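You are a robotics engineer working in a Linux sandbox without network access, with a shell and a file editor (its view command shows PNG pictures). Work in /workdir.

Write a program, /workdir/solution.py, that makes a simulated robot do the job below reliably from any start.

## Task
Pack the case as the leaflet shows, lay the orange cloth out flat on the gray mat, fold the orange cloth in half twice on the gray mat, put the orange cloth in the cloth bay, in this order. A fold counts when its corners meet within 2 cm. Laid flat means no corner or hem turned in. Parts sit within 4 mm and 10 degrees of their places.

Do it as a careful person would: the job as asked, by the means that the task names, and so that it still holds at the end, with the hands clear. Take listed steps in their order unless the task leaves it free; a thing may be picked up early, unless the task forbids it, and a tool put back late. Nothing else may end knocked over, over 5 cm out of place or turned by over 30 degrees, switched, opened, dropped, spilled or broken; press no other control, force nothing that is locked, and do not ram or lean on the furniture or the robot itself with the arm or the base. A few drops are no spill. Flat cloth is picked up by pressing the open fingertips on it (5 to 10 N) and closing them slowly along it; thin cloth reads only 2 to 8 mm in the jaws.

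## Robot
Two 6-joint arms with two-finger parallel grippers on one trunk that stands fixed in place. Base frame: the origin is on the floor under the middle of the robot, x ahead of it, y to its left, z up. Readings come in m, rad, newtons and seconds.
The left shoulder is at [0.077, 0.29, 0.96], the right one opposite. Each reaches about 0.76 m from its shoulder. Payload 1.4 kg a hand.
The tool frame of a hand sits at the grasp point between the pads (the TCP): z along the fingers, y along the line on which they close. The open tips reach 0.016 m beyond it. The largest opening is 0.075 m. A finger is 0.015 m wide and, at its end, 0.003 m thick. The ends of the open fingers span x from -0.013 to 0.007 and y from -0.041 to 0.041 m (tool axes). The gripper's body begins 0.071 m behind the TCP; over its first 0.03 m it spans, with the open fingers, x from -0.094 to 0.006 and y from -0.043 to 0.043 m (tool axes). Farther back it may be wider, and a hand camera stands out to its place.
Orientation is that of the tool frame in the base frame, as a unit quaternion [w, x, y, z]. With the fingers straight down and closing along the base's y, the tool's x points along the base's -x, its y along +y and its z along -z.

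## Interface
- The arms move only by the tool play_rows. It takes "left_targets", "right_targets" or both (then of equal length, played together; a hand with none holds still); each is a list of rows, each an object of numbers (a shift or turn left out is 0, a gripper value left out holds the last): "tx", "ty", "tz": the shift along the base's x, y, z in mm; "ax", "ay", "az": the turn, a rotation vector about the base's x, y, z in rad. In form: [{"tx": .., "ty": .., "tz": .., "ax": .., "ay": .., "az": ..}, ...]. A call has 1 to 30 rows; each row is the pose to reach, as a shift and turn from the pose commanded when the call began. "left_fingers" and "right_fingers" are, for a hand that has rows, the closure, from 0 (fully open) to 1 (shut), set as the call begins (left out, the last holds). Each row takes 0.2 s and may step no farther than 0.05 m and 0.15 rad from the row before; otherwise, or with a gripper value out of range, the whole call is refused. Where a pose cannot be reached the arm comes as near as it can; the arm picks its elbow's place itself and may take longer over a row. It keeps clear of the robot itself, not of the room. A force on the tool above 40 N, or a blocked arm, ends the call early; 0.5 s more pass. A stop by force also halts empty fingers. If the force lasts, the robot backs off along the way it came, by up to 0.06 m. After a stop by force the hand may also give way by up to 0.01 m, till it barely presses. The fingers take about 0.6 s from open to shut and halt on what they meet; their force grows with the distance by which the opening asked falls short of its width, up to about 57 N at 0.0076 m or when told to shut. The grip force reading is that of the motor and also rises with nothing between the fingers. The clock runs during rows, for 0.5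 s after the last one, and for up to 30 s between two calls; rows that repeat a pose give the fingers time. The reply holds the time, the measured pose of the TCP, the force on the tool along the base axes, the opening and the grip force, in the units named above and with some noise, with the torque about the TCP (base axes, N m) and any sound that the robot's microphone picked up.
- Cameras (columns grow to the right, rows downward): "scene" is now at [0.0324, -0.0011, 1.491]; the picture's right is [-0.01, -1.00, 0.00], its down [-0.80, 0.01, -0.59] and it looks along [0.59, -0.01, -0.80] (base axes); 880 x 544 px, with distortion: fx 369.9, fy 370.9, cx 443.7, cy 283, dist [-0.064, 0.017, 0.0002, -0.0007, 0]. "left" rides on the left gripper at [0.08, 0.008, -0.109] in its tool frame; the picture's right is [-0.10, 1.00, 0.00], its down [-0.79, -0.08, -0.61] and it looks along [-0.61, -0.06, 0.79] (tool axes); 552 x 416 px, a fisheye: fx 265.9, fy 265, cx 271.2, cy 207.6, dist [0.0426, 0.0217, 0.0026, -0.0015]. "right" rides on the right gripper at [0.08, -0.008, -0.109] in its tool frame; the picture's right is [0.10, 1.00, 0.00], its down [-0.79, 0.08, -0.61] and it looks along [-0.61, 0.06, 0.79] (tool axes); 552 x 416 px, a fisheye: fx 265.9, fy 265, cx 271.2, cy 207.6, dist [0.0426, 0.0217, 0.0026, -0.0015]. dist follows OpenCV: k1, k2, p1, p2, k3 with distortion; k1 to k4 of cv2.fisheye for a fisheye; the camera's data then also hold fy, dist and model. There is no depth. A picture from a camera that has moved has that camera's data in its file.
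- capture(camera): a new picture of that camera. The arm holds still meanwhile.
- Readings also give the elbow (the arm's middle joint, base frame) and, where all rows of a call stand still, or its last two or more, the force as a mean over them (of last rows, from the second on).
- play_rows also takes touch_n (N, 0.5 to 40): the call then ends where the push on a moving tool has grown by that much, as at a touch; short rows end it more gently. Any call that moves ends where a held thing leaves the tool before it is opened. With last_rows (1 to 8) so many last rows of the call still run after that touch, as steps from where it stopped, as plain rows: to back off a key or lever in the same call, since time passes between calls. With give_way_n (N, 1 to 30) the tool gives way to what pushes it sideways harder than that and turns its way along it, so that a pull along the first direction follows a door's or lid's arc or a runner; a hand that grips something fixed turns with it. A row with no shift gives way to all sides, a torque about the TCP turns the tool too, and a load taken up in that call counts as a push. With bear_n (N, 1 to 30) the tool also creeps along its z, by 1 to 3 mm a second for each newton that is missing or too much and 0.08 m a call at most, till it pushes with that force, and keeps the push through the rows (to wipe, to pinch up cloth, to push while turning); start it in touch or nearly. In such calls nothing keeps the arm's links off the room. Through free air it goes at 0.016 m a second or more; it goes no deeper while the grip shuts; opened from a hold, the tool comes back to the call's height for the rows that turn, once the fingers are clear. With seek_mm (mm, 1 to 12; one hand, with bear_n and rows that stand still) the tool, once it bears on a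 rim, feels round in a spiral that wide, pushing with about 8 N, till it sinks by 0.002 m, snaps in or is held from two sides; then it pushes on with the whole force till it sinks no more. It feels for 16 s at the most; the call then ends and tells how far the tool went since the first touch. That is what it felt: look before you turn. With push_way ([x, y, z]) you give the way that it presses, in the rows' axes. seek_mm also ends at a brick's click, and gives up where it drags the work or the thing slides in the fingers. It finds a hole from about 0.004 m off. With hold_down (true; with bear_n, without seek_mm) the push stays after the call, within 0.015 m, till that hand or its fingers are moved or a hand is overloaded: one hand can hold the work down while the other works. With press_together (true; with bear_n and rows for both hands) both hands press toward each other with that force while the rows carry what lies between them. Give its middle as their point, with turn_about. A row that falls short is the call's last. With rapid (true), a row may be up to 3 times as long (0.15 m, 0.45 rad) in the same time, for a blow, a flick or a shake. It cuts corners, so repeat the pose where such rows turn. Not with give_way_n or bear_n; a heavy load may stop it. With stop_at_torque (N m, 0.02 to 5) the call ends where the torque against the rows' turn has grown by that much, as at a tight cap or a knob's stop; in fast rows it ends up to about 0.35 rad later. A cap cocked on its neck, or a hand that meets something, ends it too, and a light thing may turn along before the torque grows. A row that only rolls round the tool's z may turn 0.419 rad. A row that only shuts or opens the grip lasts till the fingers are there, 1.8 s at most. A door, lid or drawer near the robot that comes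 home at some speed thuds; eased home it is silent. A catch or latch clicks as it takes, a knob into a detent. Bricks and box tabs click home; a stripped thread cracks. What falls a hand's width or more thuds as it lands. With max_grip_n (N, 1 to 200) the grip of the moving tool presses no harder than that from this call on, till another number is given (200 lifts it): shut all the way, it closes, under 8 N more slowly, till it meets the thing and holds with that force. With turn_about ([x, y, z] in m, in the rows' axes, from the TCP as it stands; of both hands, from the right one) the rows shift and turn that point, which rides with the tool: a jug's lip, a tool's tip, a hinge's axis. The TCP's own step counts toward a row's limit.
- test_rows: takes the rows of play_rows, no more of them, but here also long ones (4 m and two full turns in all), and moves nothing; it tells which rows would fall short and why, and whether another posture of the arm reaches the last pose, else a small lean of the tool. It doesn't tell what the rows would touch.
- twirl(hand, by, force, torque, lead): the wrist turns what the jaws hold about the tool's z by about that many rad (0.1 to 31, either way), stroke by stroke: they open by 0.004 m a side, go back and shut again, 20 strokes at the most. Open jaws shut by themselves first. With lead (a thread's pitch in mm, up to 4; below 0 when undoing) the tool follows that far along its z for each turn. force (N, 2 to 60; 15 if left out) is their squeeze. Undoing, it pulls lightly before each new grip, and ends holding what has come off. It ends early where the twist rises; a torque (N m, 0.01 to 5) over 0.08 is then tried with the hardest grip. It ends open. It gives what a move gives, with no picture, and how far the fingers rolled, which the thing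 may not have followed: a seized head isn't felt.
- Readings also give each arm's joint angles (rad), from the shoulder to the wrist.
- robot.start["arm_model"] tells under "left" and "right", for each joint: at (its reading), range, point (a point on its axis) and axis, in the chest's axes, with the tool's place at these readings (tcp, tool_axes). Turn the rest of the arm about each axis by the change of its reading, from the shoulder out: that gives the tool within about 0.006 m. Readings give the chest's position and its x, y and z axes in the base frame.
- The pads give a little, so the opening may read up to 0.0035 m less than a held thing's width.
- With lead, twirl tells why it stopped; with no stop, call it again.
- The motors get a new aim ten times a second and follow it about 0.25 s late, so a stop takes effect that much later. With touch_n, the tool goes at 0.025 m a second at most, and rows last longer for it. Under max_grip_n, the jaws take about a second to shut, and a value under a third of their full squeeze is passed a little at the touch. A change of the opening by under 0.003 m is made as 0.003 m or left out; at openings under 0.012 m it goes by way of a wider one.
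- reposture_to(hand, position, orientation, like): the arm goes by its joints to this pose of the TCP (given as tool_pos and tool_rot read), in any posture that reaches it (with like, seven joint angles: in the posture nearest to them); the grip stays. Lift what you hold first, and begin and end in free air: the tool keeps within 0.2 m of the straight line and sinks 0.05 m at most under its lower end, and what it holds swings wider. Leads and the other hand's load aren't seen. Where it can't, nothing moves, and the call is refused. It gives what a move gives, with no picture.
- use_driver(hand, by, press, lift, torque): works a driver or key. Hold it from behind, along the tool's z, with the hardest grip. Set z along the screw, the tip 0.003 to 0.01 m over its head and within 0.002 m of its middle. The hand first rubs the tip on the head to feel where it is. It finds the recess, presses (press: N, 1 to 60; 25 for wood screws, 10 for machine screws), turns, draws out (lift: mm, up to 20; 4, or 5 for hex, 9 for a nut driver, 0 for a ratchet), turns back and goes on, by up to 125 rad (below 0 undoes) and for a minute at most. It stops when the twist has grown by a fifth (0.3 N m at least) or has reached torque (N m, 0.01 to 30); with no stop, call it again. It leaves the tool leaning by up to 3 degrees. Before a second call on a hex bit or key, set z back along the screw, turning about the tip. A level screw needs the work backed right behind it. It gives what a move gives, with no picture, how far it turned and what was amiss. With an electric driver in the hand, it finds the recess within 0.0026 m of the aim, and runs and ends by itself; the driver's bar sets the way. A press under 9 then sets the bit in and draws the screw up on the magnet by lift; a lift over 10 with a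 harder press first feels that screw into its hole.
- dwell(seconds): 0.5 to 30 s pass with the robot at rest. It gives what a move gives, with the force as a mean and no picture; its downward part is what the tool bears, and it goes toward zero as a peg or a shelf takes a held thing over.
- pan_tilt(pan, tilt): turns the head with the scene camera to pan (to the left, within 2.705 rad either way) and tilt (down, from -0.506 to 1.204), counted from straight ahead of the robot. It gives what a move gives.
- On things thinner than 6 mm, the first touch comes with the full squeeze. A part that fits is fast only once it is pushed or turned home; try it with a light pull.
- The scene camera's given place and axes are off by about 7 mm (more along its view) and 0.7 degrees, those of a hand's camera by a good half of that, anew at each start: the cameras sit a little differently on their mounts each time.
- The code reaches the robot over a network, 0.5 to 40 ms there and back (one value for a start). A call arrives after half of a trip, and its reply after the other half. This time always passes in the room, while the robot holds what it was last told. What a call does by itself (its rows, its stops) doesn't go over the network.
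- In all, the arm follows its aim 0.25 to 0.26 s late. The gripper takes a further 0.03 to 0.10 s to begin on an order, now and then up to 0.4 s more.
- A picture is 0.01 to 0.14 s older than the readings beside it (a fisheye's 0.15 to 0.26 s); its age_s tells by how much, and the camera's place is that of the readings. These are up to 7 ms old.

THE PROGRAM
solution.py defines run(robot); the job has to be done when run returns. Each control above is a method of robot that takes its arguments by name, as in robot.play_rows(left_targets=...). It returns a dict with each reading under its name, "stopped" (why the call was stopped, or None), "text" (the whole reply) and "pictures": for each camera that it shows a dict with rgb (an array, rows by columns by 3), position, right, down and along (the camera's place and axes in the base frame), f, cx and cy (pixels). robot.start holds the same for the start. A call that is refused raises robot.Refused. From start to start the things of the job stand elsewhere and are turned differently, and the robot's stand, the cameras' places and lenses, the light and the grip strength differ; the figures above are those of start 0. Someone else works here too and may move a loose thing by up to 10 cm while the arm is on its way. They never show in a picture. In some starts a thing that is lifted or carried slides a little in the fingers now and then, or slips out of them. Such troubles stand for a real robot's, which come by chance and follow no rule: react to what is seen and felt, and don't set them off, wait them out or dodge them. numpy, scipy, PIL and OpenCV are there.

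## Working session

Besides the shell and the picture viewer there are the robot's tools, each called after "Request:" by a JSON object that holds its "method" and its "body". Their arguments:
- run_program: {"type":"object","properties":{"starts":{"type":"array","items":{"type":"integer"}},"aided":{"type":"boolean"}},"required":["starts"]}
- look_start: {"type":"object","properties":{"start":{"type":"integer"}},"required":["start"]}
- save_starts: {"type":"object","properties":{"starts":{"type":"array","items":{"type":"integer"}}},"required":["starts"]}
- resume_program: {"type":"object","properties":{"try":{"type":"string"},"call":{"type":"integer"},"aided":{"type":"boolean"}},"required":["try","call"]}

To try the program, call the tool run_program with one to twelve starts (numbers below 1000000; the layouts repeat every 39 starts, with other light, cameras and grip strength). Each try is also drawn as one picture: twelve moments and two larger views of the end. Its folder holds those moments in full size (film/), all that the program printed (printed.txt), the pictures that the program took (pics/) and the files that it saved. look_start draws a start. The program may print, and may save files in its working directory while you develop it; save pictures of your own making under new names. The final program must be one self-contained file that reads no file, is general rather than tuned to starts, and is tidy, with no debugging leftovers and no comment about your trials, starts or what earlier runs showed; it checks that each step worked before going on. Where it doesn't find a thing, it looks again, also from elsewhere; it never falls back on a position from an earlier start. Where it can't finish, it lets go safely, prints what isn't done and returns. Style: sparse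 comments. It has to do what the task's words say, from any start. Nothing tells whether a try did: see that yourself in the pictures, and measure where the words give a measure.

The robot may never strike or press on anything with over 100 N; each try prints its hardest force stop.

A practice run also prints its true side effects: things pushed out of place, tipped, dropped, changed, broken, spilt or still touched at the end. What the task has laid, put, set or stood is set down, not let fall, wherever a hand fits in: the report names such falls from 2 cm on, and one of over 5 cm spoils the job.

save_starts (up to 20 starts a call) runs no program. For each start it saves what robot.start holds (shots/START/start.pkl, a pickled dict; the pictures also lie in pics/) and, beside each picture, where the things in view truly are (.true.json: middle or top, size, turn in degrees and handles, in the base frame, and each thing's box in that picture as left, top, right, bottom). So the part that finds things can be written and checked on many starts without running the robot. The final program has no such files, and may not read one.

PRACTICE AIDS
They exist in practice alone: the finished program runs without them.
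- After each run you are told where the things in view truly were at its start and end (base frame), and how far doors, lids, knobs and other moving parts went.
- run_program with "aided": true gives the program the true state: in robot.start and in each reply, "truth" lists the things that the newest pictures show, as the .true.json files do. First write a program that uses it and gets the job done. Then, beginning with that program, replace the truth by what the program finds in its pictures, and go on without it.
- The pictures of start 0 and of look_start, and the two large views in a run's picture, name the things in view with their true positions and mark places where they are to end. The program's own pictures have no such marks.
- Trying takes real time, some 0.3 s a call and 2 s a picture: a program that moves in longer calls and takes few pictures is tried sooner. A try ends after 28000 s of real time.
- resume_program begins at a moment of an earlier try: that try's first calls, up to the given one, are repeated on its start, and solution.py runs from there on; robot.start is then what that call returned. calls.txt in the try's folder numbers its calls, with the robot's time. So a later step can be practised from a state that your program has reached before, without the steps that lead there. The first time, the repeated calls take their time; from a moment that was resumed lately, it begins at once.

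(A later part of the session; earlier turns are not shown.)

```bash
cd /workdir; cat src/k_spread.py src/i_outline.py
```

```text
SPAN = SIDE - 2 * FROM_SIDE - 0.01
SQUARE = SIDE / 2 * np.array([(-1, -1, 0), (1, -1, 0), (1, 1, 0), (-1, 1, 0)])


class Spreader:
    """Lays the cloth out flat on the mat."""

    def __init__(self, hands):
        self.hands, self.rig, self.room = hands, hands.rig, hands.room
        x, y = hands.mat[0], np.clip(0.065, hands.mat[1] - 0.045, hands.mat[1] + 0.05)
        near = max(0.26, x - 0.145)
        self.courses = {1: (vec(min(x + 0.19, near + 0.3), y, TABLE_Z), vec(near, y, TABLE_Z)),
                        -1: (vec(max(0.2, x - 0.21), y, TABLE_Z), vec(min(x + 0.125, 0.51), y, TABLE_Z))}
        nearest = np.clip(x - 0.15, 0.235, 0.28) + SIDE / 2
        self.bounds = (vec(nearest, max(y - 0.015, hands.mat[1] - 0.045), TABLE_Z),
                       vec(nearest + 0.008, min(y + 0.015, hands.mat[1] + 0.055), TABLE_Z))
        self.drawn, self.held, self.pulls = None, [], 0

    def dragging(self, grip, goal, partner):
        """One hand presses on a corner and slides it over the table, till its hem points to another place."""
        shares = np.linspace(0, 1, 4)
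        turns = shares * wrap(heading_of(partner - goal) - heading_of(grip.along))
        route = np.linspace(grip.point + 0.005 * (grip.along - grip.into), goal, 4)
        return min((Handling(self.room, {arm: route}, {arm: heading_of(route[1] - arm.base) - turns[-1] / 2 + np.pi / 2},
                             {arm: turns}, opening=0.014, slack=0.6, rolls=(0,)) for arm in self.hands.arms),
                   key=lambda handling: handling.cost)

    def drag(self, handling):
        self.hands.press(handling, 4.0)
        self.hands.glide(handling.poses(range(handling.count)), 4.0)
        self.hands.withdraw(handling)

    def lifting(self, left, right):
        """Both hands take a corner each and lift the cloth, to lay it so that the same face is up at these corners."""
        grips = dict(zip(self.hands.arms, (left, right)))
        ahead = vec(np.sign(np.cross(left.along, left.into)[2]), 0, 0)
        span = min(norm(left.point - right.point), SPAN - 0.012)
        start, end = self.courses[ahead[0]]
        routes, turns = {}, {}
        for arm, grip in grips.items():
            beside = vec(0, arm.side * span / 2, 0)
            routes[arm] = [*curve(grip.point, 0.7 * start + 0.3 * end + beside, SIDE * 1.04, RISING),
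                           0.4 * start + 0.6 * end + beside + 0.12 * UP, end + beside + (0, 0.01 * arm.side, 0) - 0.015 * ahead]
            turns[arm] = vec(0, 0, 0.25, 0.6, 0.9, 1, 1, 1) * wrap(-arm.side * np.pi / 2 - heading_of(grip.along))
        handling = Handling(self.room, routes, {arm: heading_of(grip.into) for arm, grip in grips.items()}, turns, slack=0.3)
        handling.ahead = ahead
        return handling

    def stretch(self, handling):
        """Moves the hands apart till the hem hangs straight, or the cloth holds them back; returns their span."""
        rig, (left, right) = self.rig, handling.arms
        span = norm(handling.routes[left][5] - handling.routes[right][5])
        for wider in np.linspace(span, SPAN, 2 + int((SPAN - span) / 0.014))[1:]:
            poses = {arm: handling.pose(arm, 5, (0, arm.side * (wider - span) / 2, 0)) for arm in handling.arms}
            stopped = rig.play(rig.lines({arm: [T] for arm, T in poses.items()}, rest=1), free=False)
            behind = sum(arm.side * (apply(poses[arm], NIB) - apply(arm.T, NIB))[1] for arm in handling.arms)
            if stopped or behind > 0.009 or min(left.width, right.width) < EMPTY:
                log('   stretch', wider, 'behind', behind, left.width, right.width)  # DEV
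                return wider - behind
        return SPAN

    def lay(self, lift):
        hands, arms = self.hands, lift.arms
        hands.pinch(lift)
        hands.carry(lift, 1, 5, 0.03)
        span = max(self.stretch(lift), 0.21)
        peek(hands, 'hanging')  # DEV
        (start, end), routes, rest = self.courses[lift.ahead[0]], {}, {}
        for arm in arms:
            beside = vec(0, arm.side * (span / 2 - 0.001), 0.002)
            routes[arm] = [lift.routes[arm][5] * (1, 0, 1) + (0, start[1] + beside[1], 0),
                           *curve(start + beside, end + beside, SIDE - 0.002, TRAILING)]
            rest[arm] = np.full(len(routes[arm]), lift.angles[arm][0, 0] + lift.turns[arm][5] - lift.angles[arm][5, 0])
        down = Handling(self.room, routes, turns=rest, held={arm: lift.angles[arm][5] for arm in arms},
                        slides={arm: -0.022 * lift.ahead for arm in arms})
        log('down', down.cost, [down.angles[a][[1, -1]].round(2).tolist() for a in down.arms] if np.isfinite(down.cost) else '')  # DEV
        hands.carry(down, 1, 1)
        hands.carry(down, 2, step=0.04)
        peek(hands, 'landed')  # DEV
        hands.open_out(down, -1, {arm: -lift.ahead for arm in arms})
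        hands.slide(down, -1, {arm: -0.003 * lift.ahead + (0, 0.004 * arm.side, 0) for arm in arms})
        self.held = [route[-1] for route in down.routes.values()]
        hands.withdraw(down)

    def misses(self, quad):
        """The way from each corner to its place in the nearest square that lies on the mat and in easy reach."""
        points = np.array([corner.point for corner in quad])
        own = points - points.mean(0)
        turn = np.arctan2(np.cross(SQUARE, own)[:, 2].sum(), dot(SQUARE, own).sum())
        return np.clip(points.mean(0), *self.bounds) + SQUARE @ rot_z(np.clip(turn, -0.05, 0.05)).T - points

    def smoothing(self, pulls):
        """Both hands press on a corner each and slide it by a shift."""
        options = []
        for arms in (self.hands.arms, self.hands.arms[::-1]):
            chosen = {arm: pulls[arms.index(arm)] for arm in self.hands.arms}
            points = {arm: corner.point + 0.018 * corner.inward for arm, (corner, _) in chosen.items()}
            options.append(Handling(self.room, {arm: [point] for arm, point in points.items()},
                                    {arm: heading_of(point - arm.base) + np.pi / 2 for arm, point in points.items()},
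                                    slides={arm: shift for arm, (_, shift) in chosen.items()}, opening=0.012, slack=1.5))
        log('   smoothing', [round(h.cost, 1) for h in options])  # DEV
        return min(options, key=lambda handling: handling.cost)

    def smooth(self, outline, needed):
        """Draws the side that gains the most by it taut and toward its place; tells whether any was worth it."""
        quad = outline.quad()
        if (not quad or self.pulls > 7 or outline.area < 0.78 * SIDE ** 2 or sides_of(quad).min() < SIDE - 0.05
                or any(corner.flaw > 3 for corner in quad)):
            return False
        misses, options = self.misses(quad), []
        for k in range(4):
            along = unit(quad[k].point - quad[k - 1].point)
            outward, shifts = np.cross(along, UP), misses[[k - 1, k]]
            gain = (shifts[1] - shifts[0]) @ along + 0.5 * np.maximum(shifts @ outward - 0.004, 0).sum()
            shifts = shifts - np.outer(np.minimum(shifts @ outward, 0), outward) + np.outer((-0.0015, 0.0015), along)
            options.append((gain, list(zip((quad[k - 1], quad[k]), shifts))))
        log('gains', [int(g * 1000) for g, _ in options], (misses[:, :2] * 1000).astype(int).tolist())  # DEV
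        for gain, pulls in sorted(options, key=lambda option: -option[0]):
            if gain > (0.003 if needed else 0.009 + 0.0015 * self.pulls) and (handling := self.smoothing(pulls)).feasible:
                self.pulls += 1
                self.hands.press(handling, 3.0)
                self.hands.slide(handling, 0, handling.slides)
                self.hands.withdraw(handling)
                return True
        return False

    def pairs(self, outline):
        """Pairs of corners that may be the ends of one hem, the likeliest first, each with its doubt."""
        ranked = [(pair[0].doubt + pair[1].doubt + abs(outline.along(*pair) - 0.25) / 0.035
                   + 2 * all(any(norm(corner.point - point) < 0.05 for point in self.held) for corner in pair)
                   - (4 if self.drawn and norm(pair[self.drawn[0]].point - self.drawn[1]) < 0.05 else 0), *pair)
                  for pair in itertools.permutations(outline.corners, 2)
                  if 0.07 < norm(pair[0].point - pair[1].point) < 1.45 * SIDE]
        return sorted(ranked, key=lambda pair: pair[0])

    def rearrange(self, outline):
        """Lifts and lays the cloth by its likeliest hem, or first draws that hem within reach of both hands."""
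        self.hands.look_from_the_sides()
        best, pairs = (np.inf, None), self.pairs(outline)[:4]
        log('pairs', [(round(float(d), 1), outline.corners.index(a), outline.corners.index(b)) for d, a, b in pairs])  # DEV
        for doubt, first, second in pairs:
            if doubt >= best[0]:
                break
            grips = Grip(first, True), Grip(second, False)
            lift = min(self.lifting(*grips), self.lifting(*grips[::-1]), key=lambda handling: handling.cost)
            log('  lift', lift.cost)  # DEV
            options = [(doubt + 0.1 * lift.cost, self.lay, lift, None)]
            if lift.cost > 4 and outline.area < 0.6 * SIDE ** 2:
                k = int(np.argmin([grip.point[1] for grip in grips]))
                left = grips[1 - k].point
                goal = vec(np.clip(left[0] + 0.06, 0.3, 0.43), max(min(left[1] - 0.22, 0.02), self.hands.mat[1] - 0.16), TABLE_Z)
                if norm(goal - grips[k].point) > 0.05:
                    drag = self.dragging(grips[k], goal, left)
                    options.append((doubt + (1.2 if self.drawn else 0.4) + 0.02 * drag.cost, self.drag, drag, (k, goal)))
            best = min(best, *options, key=lambda option: option[0])
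        if best[1] is None:
            raise Setback("no corner of the cloth is in reach")
        log('DO', best[1].__name__, best[0])  # DEV
        self.drawn, self.held, self.pulls = best[3], [], 0
        best[1](best[2])


def is_flat(outline):
    quad = outline.quad()
    return bool(quad and outline.area > 0.92 * SIDE ** 2 and sides_of(quad).min() > SIDE - 0.017
                and all(corner.flaw < 2 for corner in quad)
                and outline.site.within("mat", outline.rim, MAT_HALF + 0.006).all())


def line_through(points):
    """The middle of some points, the way in which they run from first to last, and how far they stray from it."""
    middle = points.mean(0)
    _, spreads, axes = np.linalg.svd(points - middle, full_matrices=False)
    return middle, axes[0] * np.sign(axes[0] @ (points[-1] - points[0])), spreads[1] / np.sqrt(len(points))


def crossing(first, second):
    steps = np.linalg.lstsq(np.c_[first[1], -second[1]], second[0] - first[0], rcond=None)[0]
    return first[0] + steps[0] * first[1]


class Corner:
    """A point of an outline, with the straight sides that meet there; flaw is low for a corner of the hem."""

    def __init__(self, rim, index):
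        self.index, self.tip, self.parallax = index, rim[index], 0.0
        lines = [line_through(rim.take(index + way * np.arange(6, 34), 0, mode="wrap")) for way in (-1, 1)]
        self.sides = [line[1] for line in lines]
        self.inward = unit(sum(self.sides))
        self.angle = float(np.arccos(np.clip(self.sides[0] @ self.sides[1], -1, 1)))
        self.blunt = norm(crossing(*lines) - self.tip)
        self.point = crossing(*lines) if self.blunt < 0.006 else self.tip
        self.flaw = abs(self.angle - np.pi / 2) / 0.35 + max(self.blunt - 0.003, 0) / 0.004 + sum(
            line[2] for line in lines) / 0.002

    @property
    def doubt(self):
        return min(self.flaw, 6.0) + max(self.parallax - 0.007, 0) / 0.005


def orange_in(view, site, xs, ys, z):
    """Which points of a level plane the view shows as cloth, and which it shows at all."""
    shade, seen = from_above(view, shades(view, site), z, xs, ys)
    orange = seen & (shade[..., 1] > 0.33) & (shade[..., 2] < 0.1 - 0.6 * shade[..., 1])
    orange = cv2.morphologyEx(orange.astype(np.uint8), cv2.MORPH_OPEN, np.ones((3, 3)))
    return cv2.morphologyEx(orange, cv2.MORPH_CLOSE, np.ones((5, 5))) > 0, seen


def polygon_area(points):
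    return float(np.sum(np.cross(points, np.roll(points, -1, 0))[:, 2]) / 2)


class Outline:
    """The cloth's rim on a level plane, as a view shows it: points a millimetre apart, anticlockwise."""

    def __init__(self, view, site, z=TABLE_Z):
        middle = site.poses["mat"][:3, 3]
        self.xs, self.ys = middle[0] + np.arange(-0.26, 0.3, 0.001), middle[1] + np.arange(-0.56, 0.44, 0.001)
        self.site, self.z = site, z
        self.orange, seen = orange_in(view, site, self.xs, self.ys, z + 0.001)
        self.free = ndimage.minimum_filter(seen, 25, mode="constant")
        found = max(cv2.findContours(self.orange.astype(np.uint8), cv2.RETR_EXTERNAL, cv2.CHAIN_APPROX_NONE)[0],
                    key=cv2.contourArea, default=np.zeros((1, 1, 2), np.int32))
        self.area, self.corners = cv2.contourArea(found) * 1e-6, []
        if self.area < 0.002:
            return
        cells = found[:, 0, ::-1]
        rim = np.c_[self.xs[cells[:, 0]], self.ys[cells[:, 1]], np.full(len(cells), z)]
        rim = ndimage.gaussian_filter1d(rim, 1.0, 0, mode="wrap")
        rim = np.vstack([rim, rim[:1]])[::1 if polygon_area(rim) > 0 else -1]
        along = np.r_[0, np.cumsum(np.linalg.norm(np.diff(rim, axis=0), axis=1))]
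        self.rim = np.column_stack([np.interp(np.arange(0, along[-1], 0.001), along, rim[:, k]) for k in range(3)])
        self.middle = self.rim.mean(0)
        back, on = (unit(np.roll(self.rim, way * 16, 0) - self.rim) for way in (1, -1))
        sharp = np.where(np.cross(on, back)[:, 2] > 0, dot(back, on), -1)
        peaks = (sharp == ndimage.maximum_filter1d(sharp, 25, mode="wrap")) & (sharp > -0.8)
        self.corners = [Corner(self.rim, index) for index in np.flatnonzero(peaks & self.free[self._cells(self.rim)])]

    def compare(self, others):
        """Notes how far each corner lies from its like in the other outlines; that grows with its height."""
        for corner in self.corners:
            corner.parallax = min([min([norm(corner.tip - like.tip) for like in other.corners
                                        if like.inward @ corner.inward > 0.6] + [0.025])
                                   for other in others if other.free[self._cells(corner.tip)]], default=0.012)

    def _cells(self, points):
        cells = np.round((points[..., :2] - (self.xs[0], self.ys[0])) / 0.001).astype(int)
        return np.clip(cells[..., 0], 0, len(self.xs) - 1), np.clip(cells[..., 1], 0, len(self.ys) - 1)

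    def mismatch(self, view, point, reach):
        """The share of the plane near a point in which another view differs: there the cloth is raised, or has moved."""
        steps = np.arange(-reach, reach + 0.0005, 0.001)
        orange, seen = orange_in(view, self.site, point[0] + steps, point[1] + steps, self.z + 0.001)
        near = np.dstack(np.meshgrid(steps, steps, indexing="ij"))
        seen &= np.linalg.norm(near, axis=2) < reach
        return float(np.mean((orange != self.orange[self._cells(near + point[:2])])[seen])) if seen.mean() > 0.4 else 0.0

    def near_edge(self, ys):
        """How far ahead the cloth begins at each of these places."""
        return self.xs[np.argmax(self.orange[:, self._cells(np.c_[ys, ys])[1]], 0)]

    def along(self, first, second):
        """How far it is along the rim from one corner on to another."""
        return (second.index - first.index) % len(self.rim) / 1000

    def quad(self):
        """The four corners that span the most, anticlockwise from the near right one; None unless they span the whole."""
        corners = max(itertools.combinations(self.corners, 4), default=None,
                      key=lambda four: polygon_area(np.array([corner.point for corner in four])))
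        if corners is None or abs(polygon_area(np.array([corner.point for corner in corners])) / self.area - 1) > 0.12:
            return None
        first = int(np.argmin([corner.point[0] + corner.point[1] for corner in corners]))
        return corners[first:] + corners[:first]


def sides_of(quad):
    """The lengths of the right, far, left and near sides."""
    return np.array([norm(quad[k - 3].point - quad[k].point) for k in range(4)])
```

```bash
cd /workdir; cat src/h_pinch.py; cat devtail.py; cat /tmp/x.py; cat mk.sh ft.sh fl.sh
```

```text
NIB, JAWS = vec(0.0, 0.0, 0.014), 0.03
STIFFNESS = vec(75, 75, 75, 15, 15, 15)
# The hand as balls (tool x, y, z, radius), and the arm's as shares of its links (link, share, radius).
HAND_BALLS = np.array([(x, y, -0.085, 0.026) for x in (-0.076, -0.044, -0.012) for y in (-0.032, 0.0, 0.032)]
                      + [(-0.044, 0, -0.135, 0.04), (-0.03, 0, -0.045, 0.038), (-0.008, 0, -0.008, 0.022),
                         (0.045, 0, -0.118, 0.01), (0.086, 0, -0.116, 0.016)])
ARM_BALLS = ((0, 0.3, 0.055), (0, 0.65, 0.055), (1, 0.0, 0.055), (1, 0.35, 0.045), (1, 0.7, 0.045), (2, 0.0, 0.05),
             (2, 1.0, 0.053))
RADII = np.r_[HAND_BALLS[:, 3], [ball[2] for ball in ARM_BALLS]].astype(np.float32)
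LEANS, ROLLS = (-0.3, -0.15, 0.0, 0.15, 0.3, 0.45, 0.6, 0.72), (-0.5, -0.25, 0.0, 0.25, 0.5)


def heading_of(way):
    return float(np.arctan2(way[1], way[0]))


def towards(angle):
    return vec(np.cos(angle), np.sin(angle), 0.0)


def nib_poses(point, angles):
    """For rows of yaw, lean and roll: the tool's poses that have the lowest edge of the shut fingertips at the point."""
    R = Rotation.from_euler("ZYX", np.reshape(angles, (-1, 3)) * (1, -1, -1)).as_matrix() @ DOWN
    T = np.tile(np.eye(4), (len(R), 1, 1))
    T[:, :3, :3] = R
    T[:, :3, 3] = point - R @ NIB - (R[:, 2] @ (FINGER_FACE[:2] - NIB).T).min(1)[:, None] * UP
    return T


def lowering(yaw, way):
    """The sign of the roll that lowers the finger on this side."""
    return np.sign(towards(yaw + np.pi / 2) @ way)


def balls_of(arm, T):
    """The middles of the balls that stand for the arm, for each of the tool's poses."""
    joints = arm.chain.postures(T)[2]
    links = [joints[:, k] * (1 - share) + joints[:, k + 1] * share for k, share, _ in ARM_BALLS]
    hand = HAND_BALLS[:, :3] @ T[:, :3, :3].transpose(0, 2, 1) + T[:, None, :3, 3]
    return np.concatenate([hand, np.stack(links, 1)], 1).astype(np.float32)


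def arms_apart(first, second):
    """The least gap between two arms, for each pose of the one with each of the other."""
    a, b = first.reshape(-1, 3) - first[0, 0], second.reshape(-1, 3) - first[0, 0]
    distance = np.sqrt(np.maximum(dot(a, a)[:, None] + dot(b, b) - 2 * a @ b.T, 0))
    return (distance.reshape(len(first), len(RADII), len(second), -1) - RADII[:, None, None] - RADII).min((1, 3))


class Stances:
    """The ways in which a hand can have its tips at a point and slide on: rows of yaw, lean and roll, each with a cost."""

    def __init__(self, arm, point, angles, cost, slide=None):
        self.arm, self.point, self.slides = arm, point, [np.zeros(3)] + ([] if slide is None else [slide])
        margin = np.min([self._margins(nib_poses(point + slide, angles)) for slide in self.slides], 0)
        cost = cost + 0.4 * (np.maximum(0.3 - margin, 0) / 0.25) ** 2
        keep = np.flatnonzero(margin > 0.07)
        keep = keep[np.argsort(cost[keep])][:120]
        self.angles, self.T, self.cost = angles[keep], nib_poses(point, angles)[keep], cost[keep]

    def _margins(self, T):
        q, bend, _ = self.arm.chain.postures(T)
        q, limits = q - self.arm.errors[:6], self.arm.chain.limits
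        return np.minimum(np.minimum(q - limits[:, 0], limits[:, 1] - q).min(1), bend - 0.34)

    def sound(self, k, room, opening, rise):
        near, poses = room.around(self.point, 0.3), [shifted(self.T[k], slide) for slide in self.slides]
        return (all(room.clearance(T, opening, near)[0] > 0.009 and room.over_case(T, opening) and self.arm.ease(T) > 0
                    for T in poses) and (not rise or self.arm.ease(shifted(poses[-1], rise * UP)) > -0.03))


def best_stances(choices, room, opening, rise=0.0):
    """The cheapest stance of each hand that keeps it clear of the room and the other arm, and the cost of them."""
    if not all(len(choice.cost) for choice in choices):
        return None, np.inf
    total = choices[0].cost[:, None] + (choices[1].cost if len(choices) > 1 else 0.0)
    if len(choices) > 1:
        apart = arms_apart(*(balls_of(choice.arm, choice.T) for choice in choices))
        total = np.where(apart > 0.02, total + (np.maximum(0.045 - apart, 0) / 0.02) ** 2, np.inf)
    while np.isfinite(total.min()):
        picks = np.unravel_index(np.argmin(total), total.shape)
        unsound = [n for n, choice in enumerate(choices) if not choice.sound(picks[n], room, opening, rise)]
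        if not unsound:
            return [choice.angles[k] for choice, k in zip(choices, picks)], float(total.min())
        for n in unsound:
            np.moveaxis(total, n, 0)[picks[n]] = np.inf
    return None, np.inf


class Handling:
    """How one or two hands pinch the cloth at the first of their points and carry it through the others.

    closings are the headings along which the fingers should close, turns how far the cloth has turned at each point;
    held gives the stances of hands that hold it already, slides how far they go on from the last point."""

    def __init__(self, room, routes, closings=None, turns=None, held=None, slides=None, opening=JAWS, slack=0.45,
                 rolls=ROLLS):
        self.arms, self.opening, self.slides, self.cost = list(routes), opening, slides or {}, np.inf
        self.rolls = rolls
        self.routes = {arm: np.array(route) for arm, route in routes.items()}
        self.count = len(self.routes[self.arms[0]])
        self.turns = turns or {arm: np.zeros(self.count) for arm in self.arms}
        starts = [([held[arm] for arm in self.arms], 0.0)] if held else self._starts(room, closings, slack)
        for first, cost in starts:
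            angles, cost = self._follow(room, first, cost)
            if cost < self.cost:
                self.cost, self.angles = cost, {arm: np.array(angles)[:, n] for n, arm in enumerate(self.arms)}

    @property
    def feasible(self):
        return bool(np.isfinite(self.cost))

    def _starts(self, room, closings, slack):
        grid = np.array(list(itertools.product(np.linspace(-slack, slack, 7), LEANS, (0.0,))))
        cost = (grid[:, 0] / slack) ** 2 + (grid[:, 1] / 0.9) ** 2
        slides = self.slides if self.count == 1 else {}
        choices = [[Stances(arm, self.routes[arm][0], grid + (wrap(closings[arm] + turn), 0, 0), cost, slides.get(arm))
                    for turn in (-np.pi / 2, np.pi / 2)] for arm in self.arms]
        return sorted((best_stances(both, room, self.opening, 0.03) for both in itertools.product(*choices)),
                      key=lambda start: start[1])

    def _follow(self, room, first, total):
        angles = [first]
        for k in range(1, self.count):
            if total >= self.cost:
                return None, np.inf
            choices, last = [], k == self.count - 1
            for n, arm in enumerate(self.arms):
                wanted, before = vec(first[n][0] + self.turns[arm][k], 0, 0), angles[-1][n]
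                steps = np.r_[-0.8, -0.4, -0.2, 0, 0.2, 0.4, 0.8, wanted[0] - before[0] + vec(-0.3, -0.15, 0, 0.15, 0.3)]
                options = np.array(list(itertools.product(before[0] + steps[np.abs(steps) < 1.1], LEANS, self.rolls)))
                change = options - before - (self.turns[arm][k] - self.turns[arm][k - 1], 0, 0)
                cost = ((options - wanted) / ((0.25, 0.8, 0.1) if last else (0.8, 1.0, 0.7))) ** 2 + (change / 0.9) ** 2
                choices.append(Stances(arm, self.routes[arm][k], options, cost.sum(1), self.slides.get(arm) if last else None))
            picks, cost = best_stances(choices, room, self.opening if last else 0.0, 0.03 * last)
            angles.append(picks)
            total += cost * (1 if last else 1 / self.count)
        return angles, total

    def shift(self, shifts):
        for arm, shift in shifts.items():
            self.routes[arm] = self.routes[arm] + shift

    def pose(self, arm, k, shift=0.0):
        return nib_poses(self.routes[arm][k] + shift, self.angles[arm][k])[0]

    def poses(self, keys, shift=0.0):
        return {arm: [self.pose(arm, k, shift) for k in keys] for arm in self.arms}

    def above(self, room, k, height, back=0.0):
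        """Poses over one of the points, drawn back toward the shoulders, turned as little as may be from those there."""
        grid = np.array(list(itertools.product((-0.3, 0, 0.3), LEANS, ROLLS)))
        choices = []
        for arm in self.arms:
            options = grid + (self.angles[arm][k][0], 0, 0)
            way = (self.routes[arm][k] - arm.base) * (1, 1, 0)
            point = self.routes[arm][k] + height * UP - unit(way) * np.clip(norm(way) - 0.27, 0, back)
            choices.append(Stances(arm, point, options, np.sum((options - self.angles[arm][k]) ** 2, 1) / 0.2))
        picks = best_stances(choices, room, self.opening)[0] or [self.angles[arm][k] for arm in self.arms]
        return {choice.arm: nib_poses(choice.point, row)[0] for choice, row in zip(choices, picks)}


def pressing(arm, T, force):
    """Joint angles to command so that the tool at this pose pushes with that force."""
    q = arm.joints_for(T, arm.aimed)[0]
    return q + force @ arm.chain.forward(q)[1][:3] / STIFFNESS

# ---- dev only ----
import pickle, time as _time, traceback, os
_LOG=open('log.txt','w')
_now=[0.0,0]
def log(*a):
    _LOG.write('[%d %.0fs] '%(_now[1],_now[0])+' '.join(np.array2string(x,precision=4,suppress_small=True,max_line_width=250) if isinstance(x,np.ndarray) else ('%.4f'%x if isinstance(x,float) else str(x)) for x in a)+'\n'); _LOG.flush()
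class Tap:
    def __init__(s,robot):
        s.r=robot; s.start=robot.start; s.Refused=robot.Refused; s.rec=[]; s.truth=robot.start.get('truth'); s.hook=None
    def __getattr__(s,n):
        f=getattr(s.r,n)
        def g(**k):
            _now[1]+=1
            r=f(**k); _now[0]=r.get('time',_now[0])
            if r.get('truth'): s.truth=r['truth']
            if r.get('stopped'): log('  STOP',r['stopped'][:250])
            for l in r.get('text','').split('\n'):
                if 'as far as the arm' in l and n!='test_rows': log('  SHORT',l[:200])
            s.rec.append((n,k,r)); return r
        return g
def checkpoint(name,rig,**extra):
    rb=rig.robot; rig.robot=None
    try: pickle.dump((_now[1],dict(site=rig.site.__dict__,fix=rig.scene_fix,arms={n:{k:v for k,v in a.__dict__.items() if k!='chain'} for n,a in rig.arms.items()},start=rb.start0 if 'start0' in rb.__dict__ else rb.start,extra=extra)),open('cp_%s.pkl'%name,'wb'))
    finally: rig.robot=rb
    log('checkpoint',name,'call',_now[1])
def restore(robot,path):
    n,d=pickle.load(open(path,'rb')); now=robot.start; robot.start=d['start']; robot.start0=d['start']; rig=Rig(robot); _now[1]=n
    rig.site=Site.__new__(Site); rig.site.__dict__.update(d['site']); rig.scene_fix=d['fix']
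    for k,a in rig.arms.items():
        a.__dict__.update(d['arms'][k])
        if 'aimed' not in d['arms'][k]: a.rest_at(a.command)
    return rig,d['extra']
_V={}; _look=Rig.look; _scene=Rig.scene
def _keep(rig,v):
    _V[_now[1]]=pack_views([v])[0]; _V['site']=rig.site.__dict__; return v
Rig.look=lambda self,*a,**k:_keep(self,_look(self,*a,**k))
Rig.scene=lambda self,*a,**k:_keep(self,_scene(self,*a,**k))
def run(robot):
    robot=Tap(robot); t=_time.time()
    try: experiment(robot)
    except Exception:
        log(traceback.format_exc()); print(traceback.format_exc()[-600:])
    finally:
        log('wall',_time.time()-t); pickle.dump((robot.start,robot.rec),open('rec.pkl','wb')); pickle.dump(_V,open('views.pkl','wb'))
def pack_views(views): return [{k:v for k,v in w.__dict__.items() if k not in ('_tones','shades')} for w in views]
def unpack_views(ds):
    out=[]
    for d in ds:
        v=View.__new__(View); v.__dict__.update(d); v._tones={}; v.shades=None; out.append(v)
    return out
START=int(os.path.basename(os.getcwd()).split('start')[-1]) if 'start' in os.path.basename(os.getcwd()) else -1
def quick(robot):
    """calibration from the 008 runs, without the tour"""
    n,d=pickle.load(open('/workdir/runs/008_start%d/cp_cal.pkl'%START,'rb')); rig=Rig(robot)
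    rig.site=Site.__new__(Site); rig.site.__dict__.update(d['site']); rig.scene_fix=d['fix']
    for k,a in rig.arms.items():
        for key in ('errors','cov','mount'): setattr(a,key,d['arms'][k][key])
    rig.go({arm: shifted(arm.T, (0, 0, max(0.0, 0.97 - arm.at[2]))) for arm in rig.arms.values()}, OPEN)
    rig.park(rig.arms.values()); rig.face(apply(rig.site.poses['mat'],(0,-0.06,TABLE_Z)))
    return rig
def true_cloth(rig,note=''):
    T=rig.robot.truth; m=[t for t in rig.robot.start['truth'] if t['name']=='gray mat'][0]['top']
    c=[t for t in T if t['name']=='orange cloth']
    if not c: log(note,'cloth not in truth'); return None,None
    c=c[0]; own=np.array(c['own_corners'])-(m[0],m[1],0)
    log(note,'TRUE open',c['lies_open'],'top',c['top_z'],'corners',(own-(0,0,TABLE_Z)).round(3).__mul__(1000).astype(int).tolist())
    D=np.sort(np.linalg.norm(own[:,None]-own,axis=2)[np.triu_indices(4,1)])
    if D[1]<0.06: log(note,'MEET',(D[D<0.1]*1000).round(1))
    M=rig.site.poses['mat']
    return apply(M,own),apply(M,np.array(c['centre'])-(m[0],m[1],0))
PICS=0
HOOK=None
def peek(H,note,arms=()):
    if PICS and (PICS is True or PICS==1 or note in PICS):
        H.rig.scene(); true_cloth(H.rig,note)
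        for a in arms: H.rig.robot.capture(camera=a.name)

class DevStop(Exception): pass
def DEVSTOP(): raise DevStop()
PICS=('arrived','swept','closing','lifted','hanging')
STOW_DIP,STOW_PUSH={7:(-0.04,0),8:(-0.04,3),14:(0.02,5),19:(0.0,3)}.get(START,(0,3))
def packed_bodies(rig):
    P=Packer(rig); return [p.body(P.goal(p))[::3] for p in P.parts]
def experiment(robot):
    rig=quick(robot); ClothJob(rig,packed_bodies(rig)).do(); log('DONE')
#!/bin/bash
cat /workdir/src/[a-y]_*.py /workdir/devtail.py $1 > /workdir/solution.py; python3 -m py_compile /workdir/solution.py; date
#!/bin/bash
# ft.sh RUN [from] : true corners from a checkpoint on
for d in runs/$1_*; do echo == $d; awk -v k="checkpoint ${2:-flat}" '$0~k&&!f{f=1; print p} /TRUE/{p=$0} f&&/TRUE|misses|SETBACK|STOP|shut|BADF'"$X"'/' $d/log.txt | sed 's/  */ /g; s/TRUE open//; s/00 top [0-9.]*//; s/corners//; s/, /,/g; s/^\[\([0-9]*\) [0-9]*s\]/\1/; s/\],\[/ /g; s/\[\[//; s/\]\]//' | cut -c1-110; done
#!/bin/bash
for d in runs/$1_*; do echo "== $d"; grep -E "${2:-TRUE|area|DO |SETBACK|STOP|SHORT|FLAT|Error|stretch|wall}" $d/log.txt | sed 's/  */ /g; s/TRUE open/open/; s/00 top/ top/; s/corners//; s/, /,/g' | cut -c1-${W:-200}; done
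```

View /workdir/start0/pics/000_scene.png

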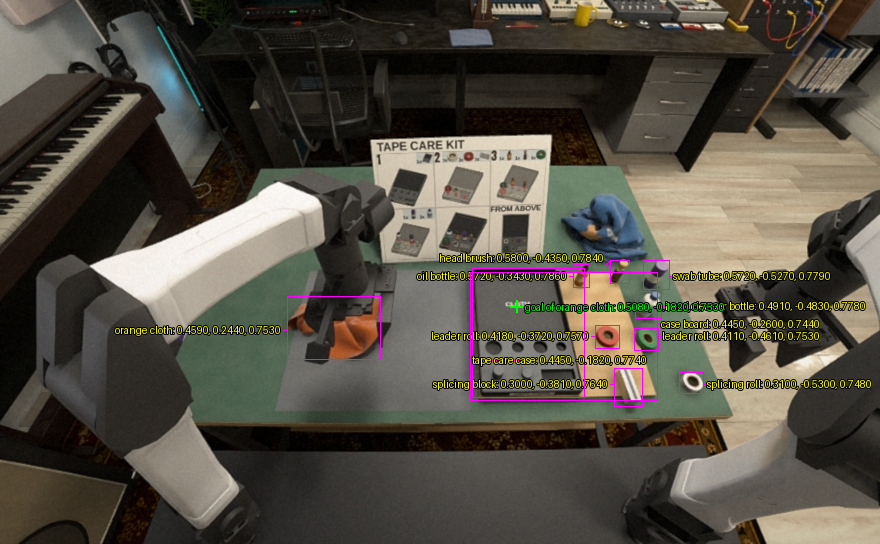

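```bash
cd /workdir; python3 - <<'E'
import json,glob
f=sorted(glob.glob('shots/0/pics/*scene*.true.json')+glob.glob('shots/0/*scene*.true.json'))
d=json.load(open(f[0]))
T=d if isinstance(d,list) else d.get('things',d)
for t in T:
    if any(k in t['name'] for k in('cloth','mat','bay')): print(json.dumps(t))
E
ls runs | tail -8; ls runs/035_start8 | head -30; cat runs/035_start8/printed.txt | tail -30
```

```text
{"name": "orange cloth", "centre": [0.459, 0.244, 0.753], "corners": [[0.539, 0.15, 0.746], [0.507, 0.333, 0.758], [0.447, 0.353, 0.746], [0.407, 0.147, 0.769]], "top_z": 0.791, "own_corners": [[0.447, 0.353, 0.746], [0.47, 0.293, 0.741], [0.539, 0.15, 0.746], [0.383, 0.254, 0.741]], "lies_open": 0.29, "box": [287, 296, 380, 359]}
{"name": "gray mat", "top": [0.445, 0.14, 0.74], "size": [0.4, 0.36], "yaw": -90.0}
{"name": "cloth bay", "top": [0.508, -0.182, 0.753], "size": [0.196, 0.176], "yaw": -90.0}
034_start14
034_start19
034_start7
034_start8
035_start14
035_start19
035_start7
035_start8
calls.txt
cp_f1.pkl
cp_f2.pkl
cp_flat.pkl
cp_patted.pkl
film
film.png
log.txt
pics
printed.txt
rec.pkl
solution.py
views.pkl
```

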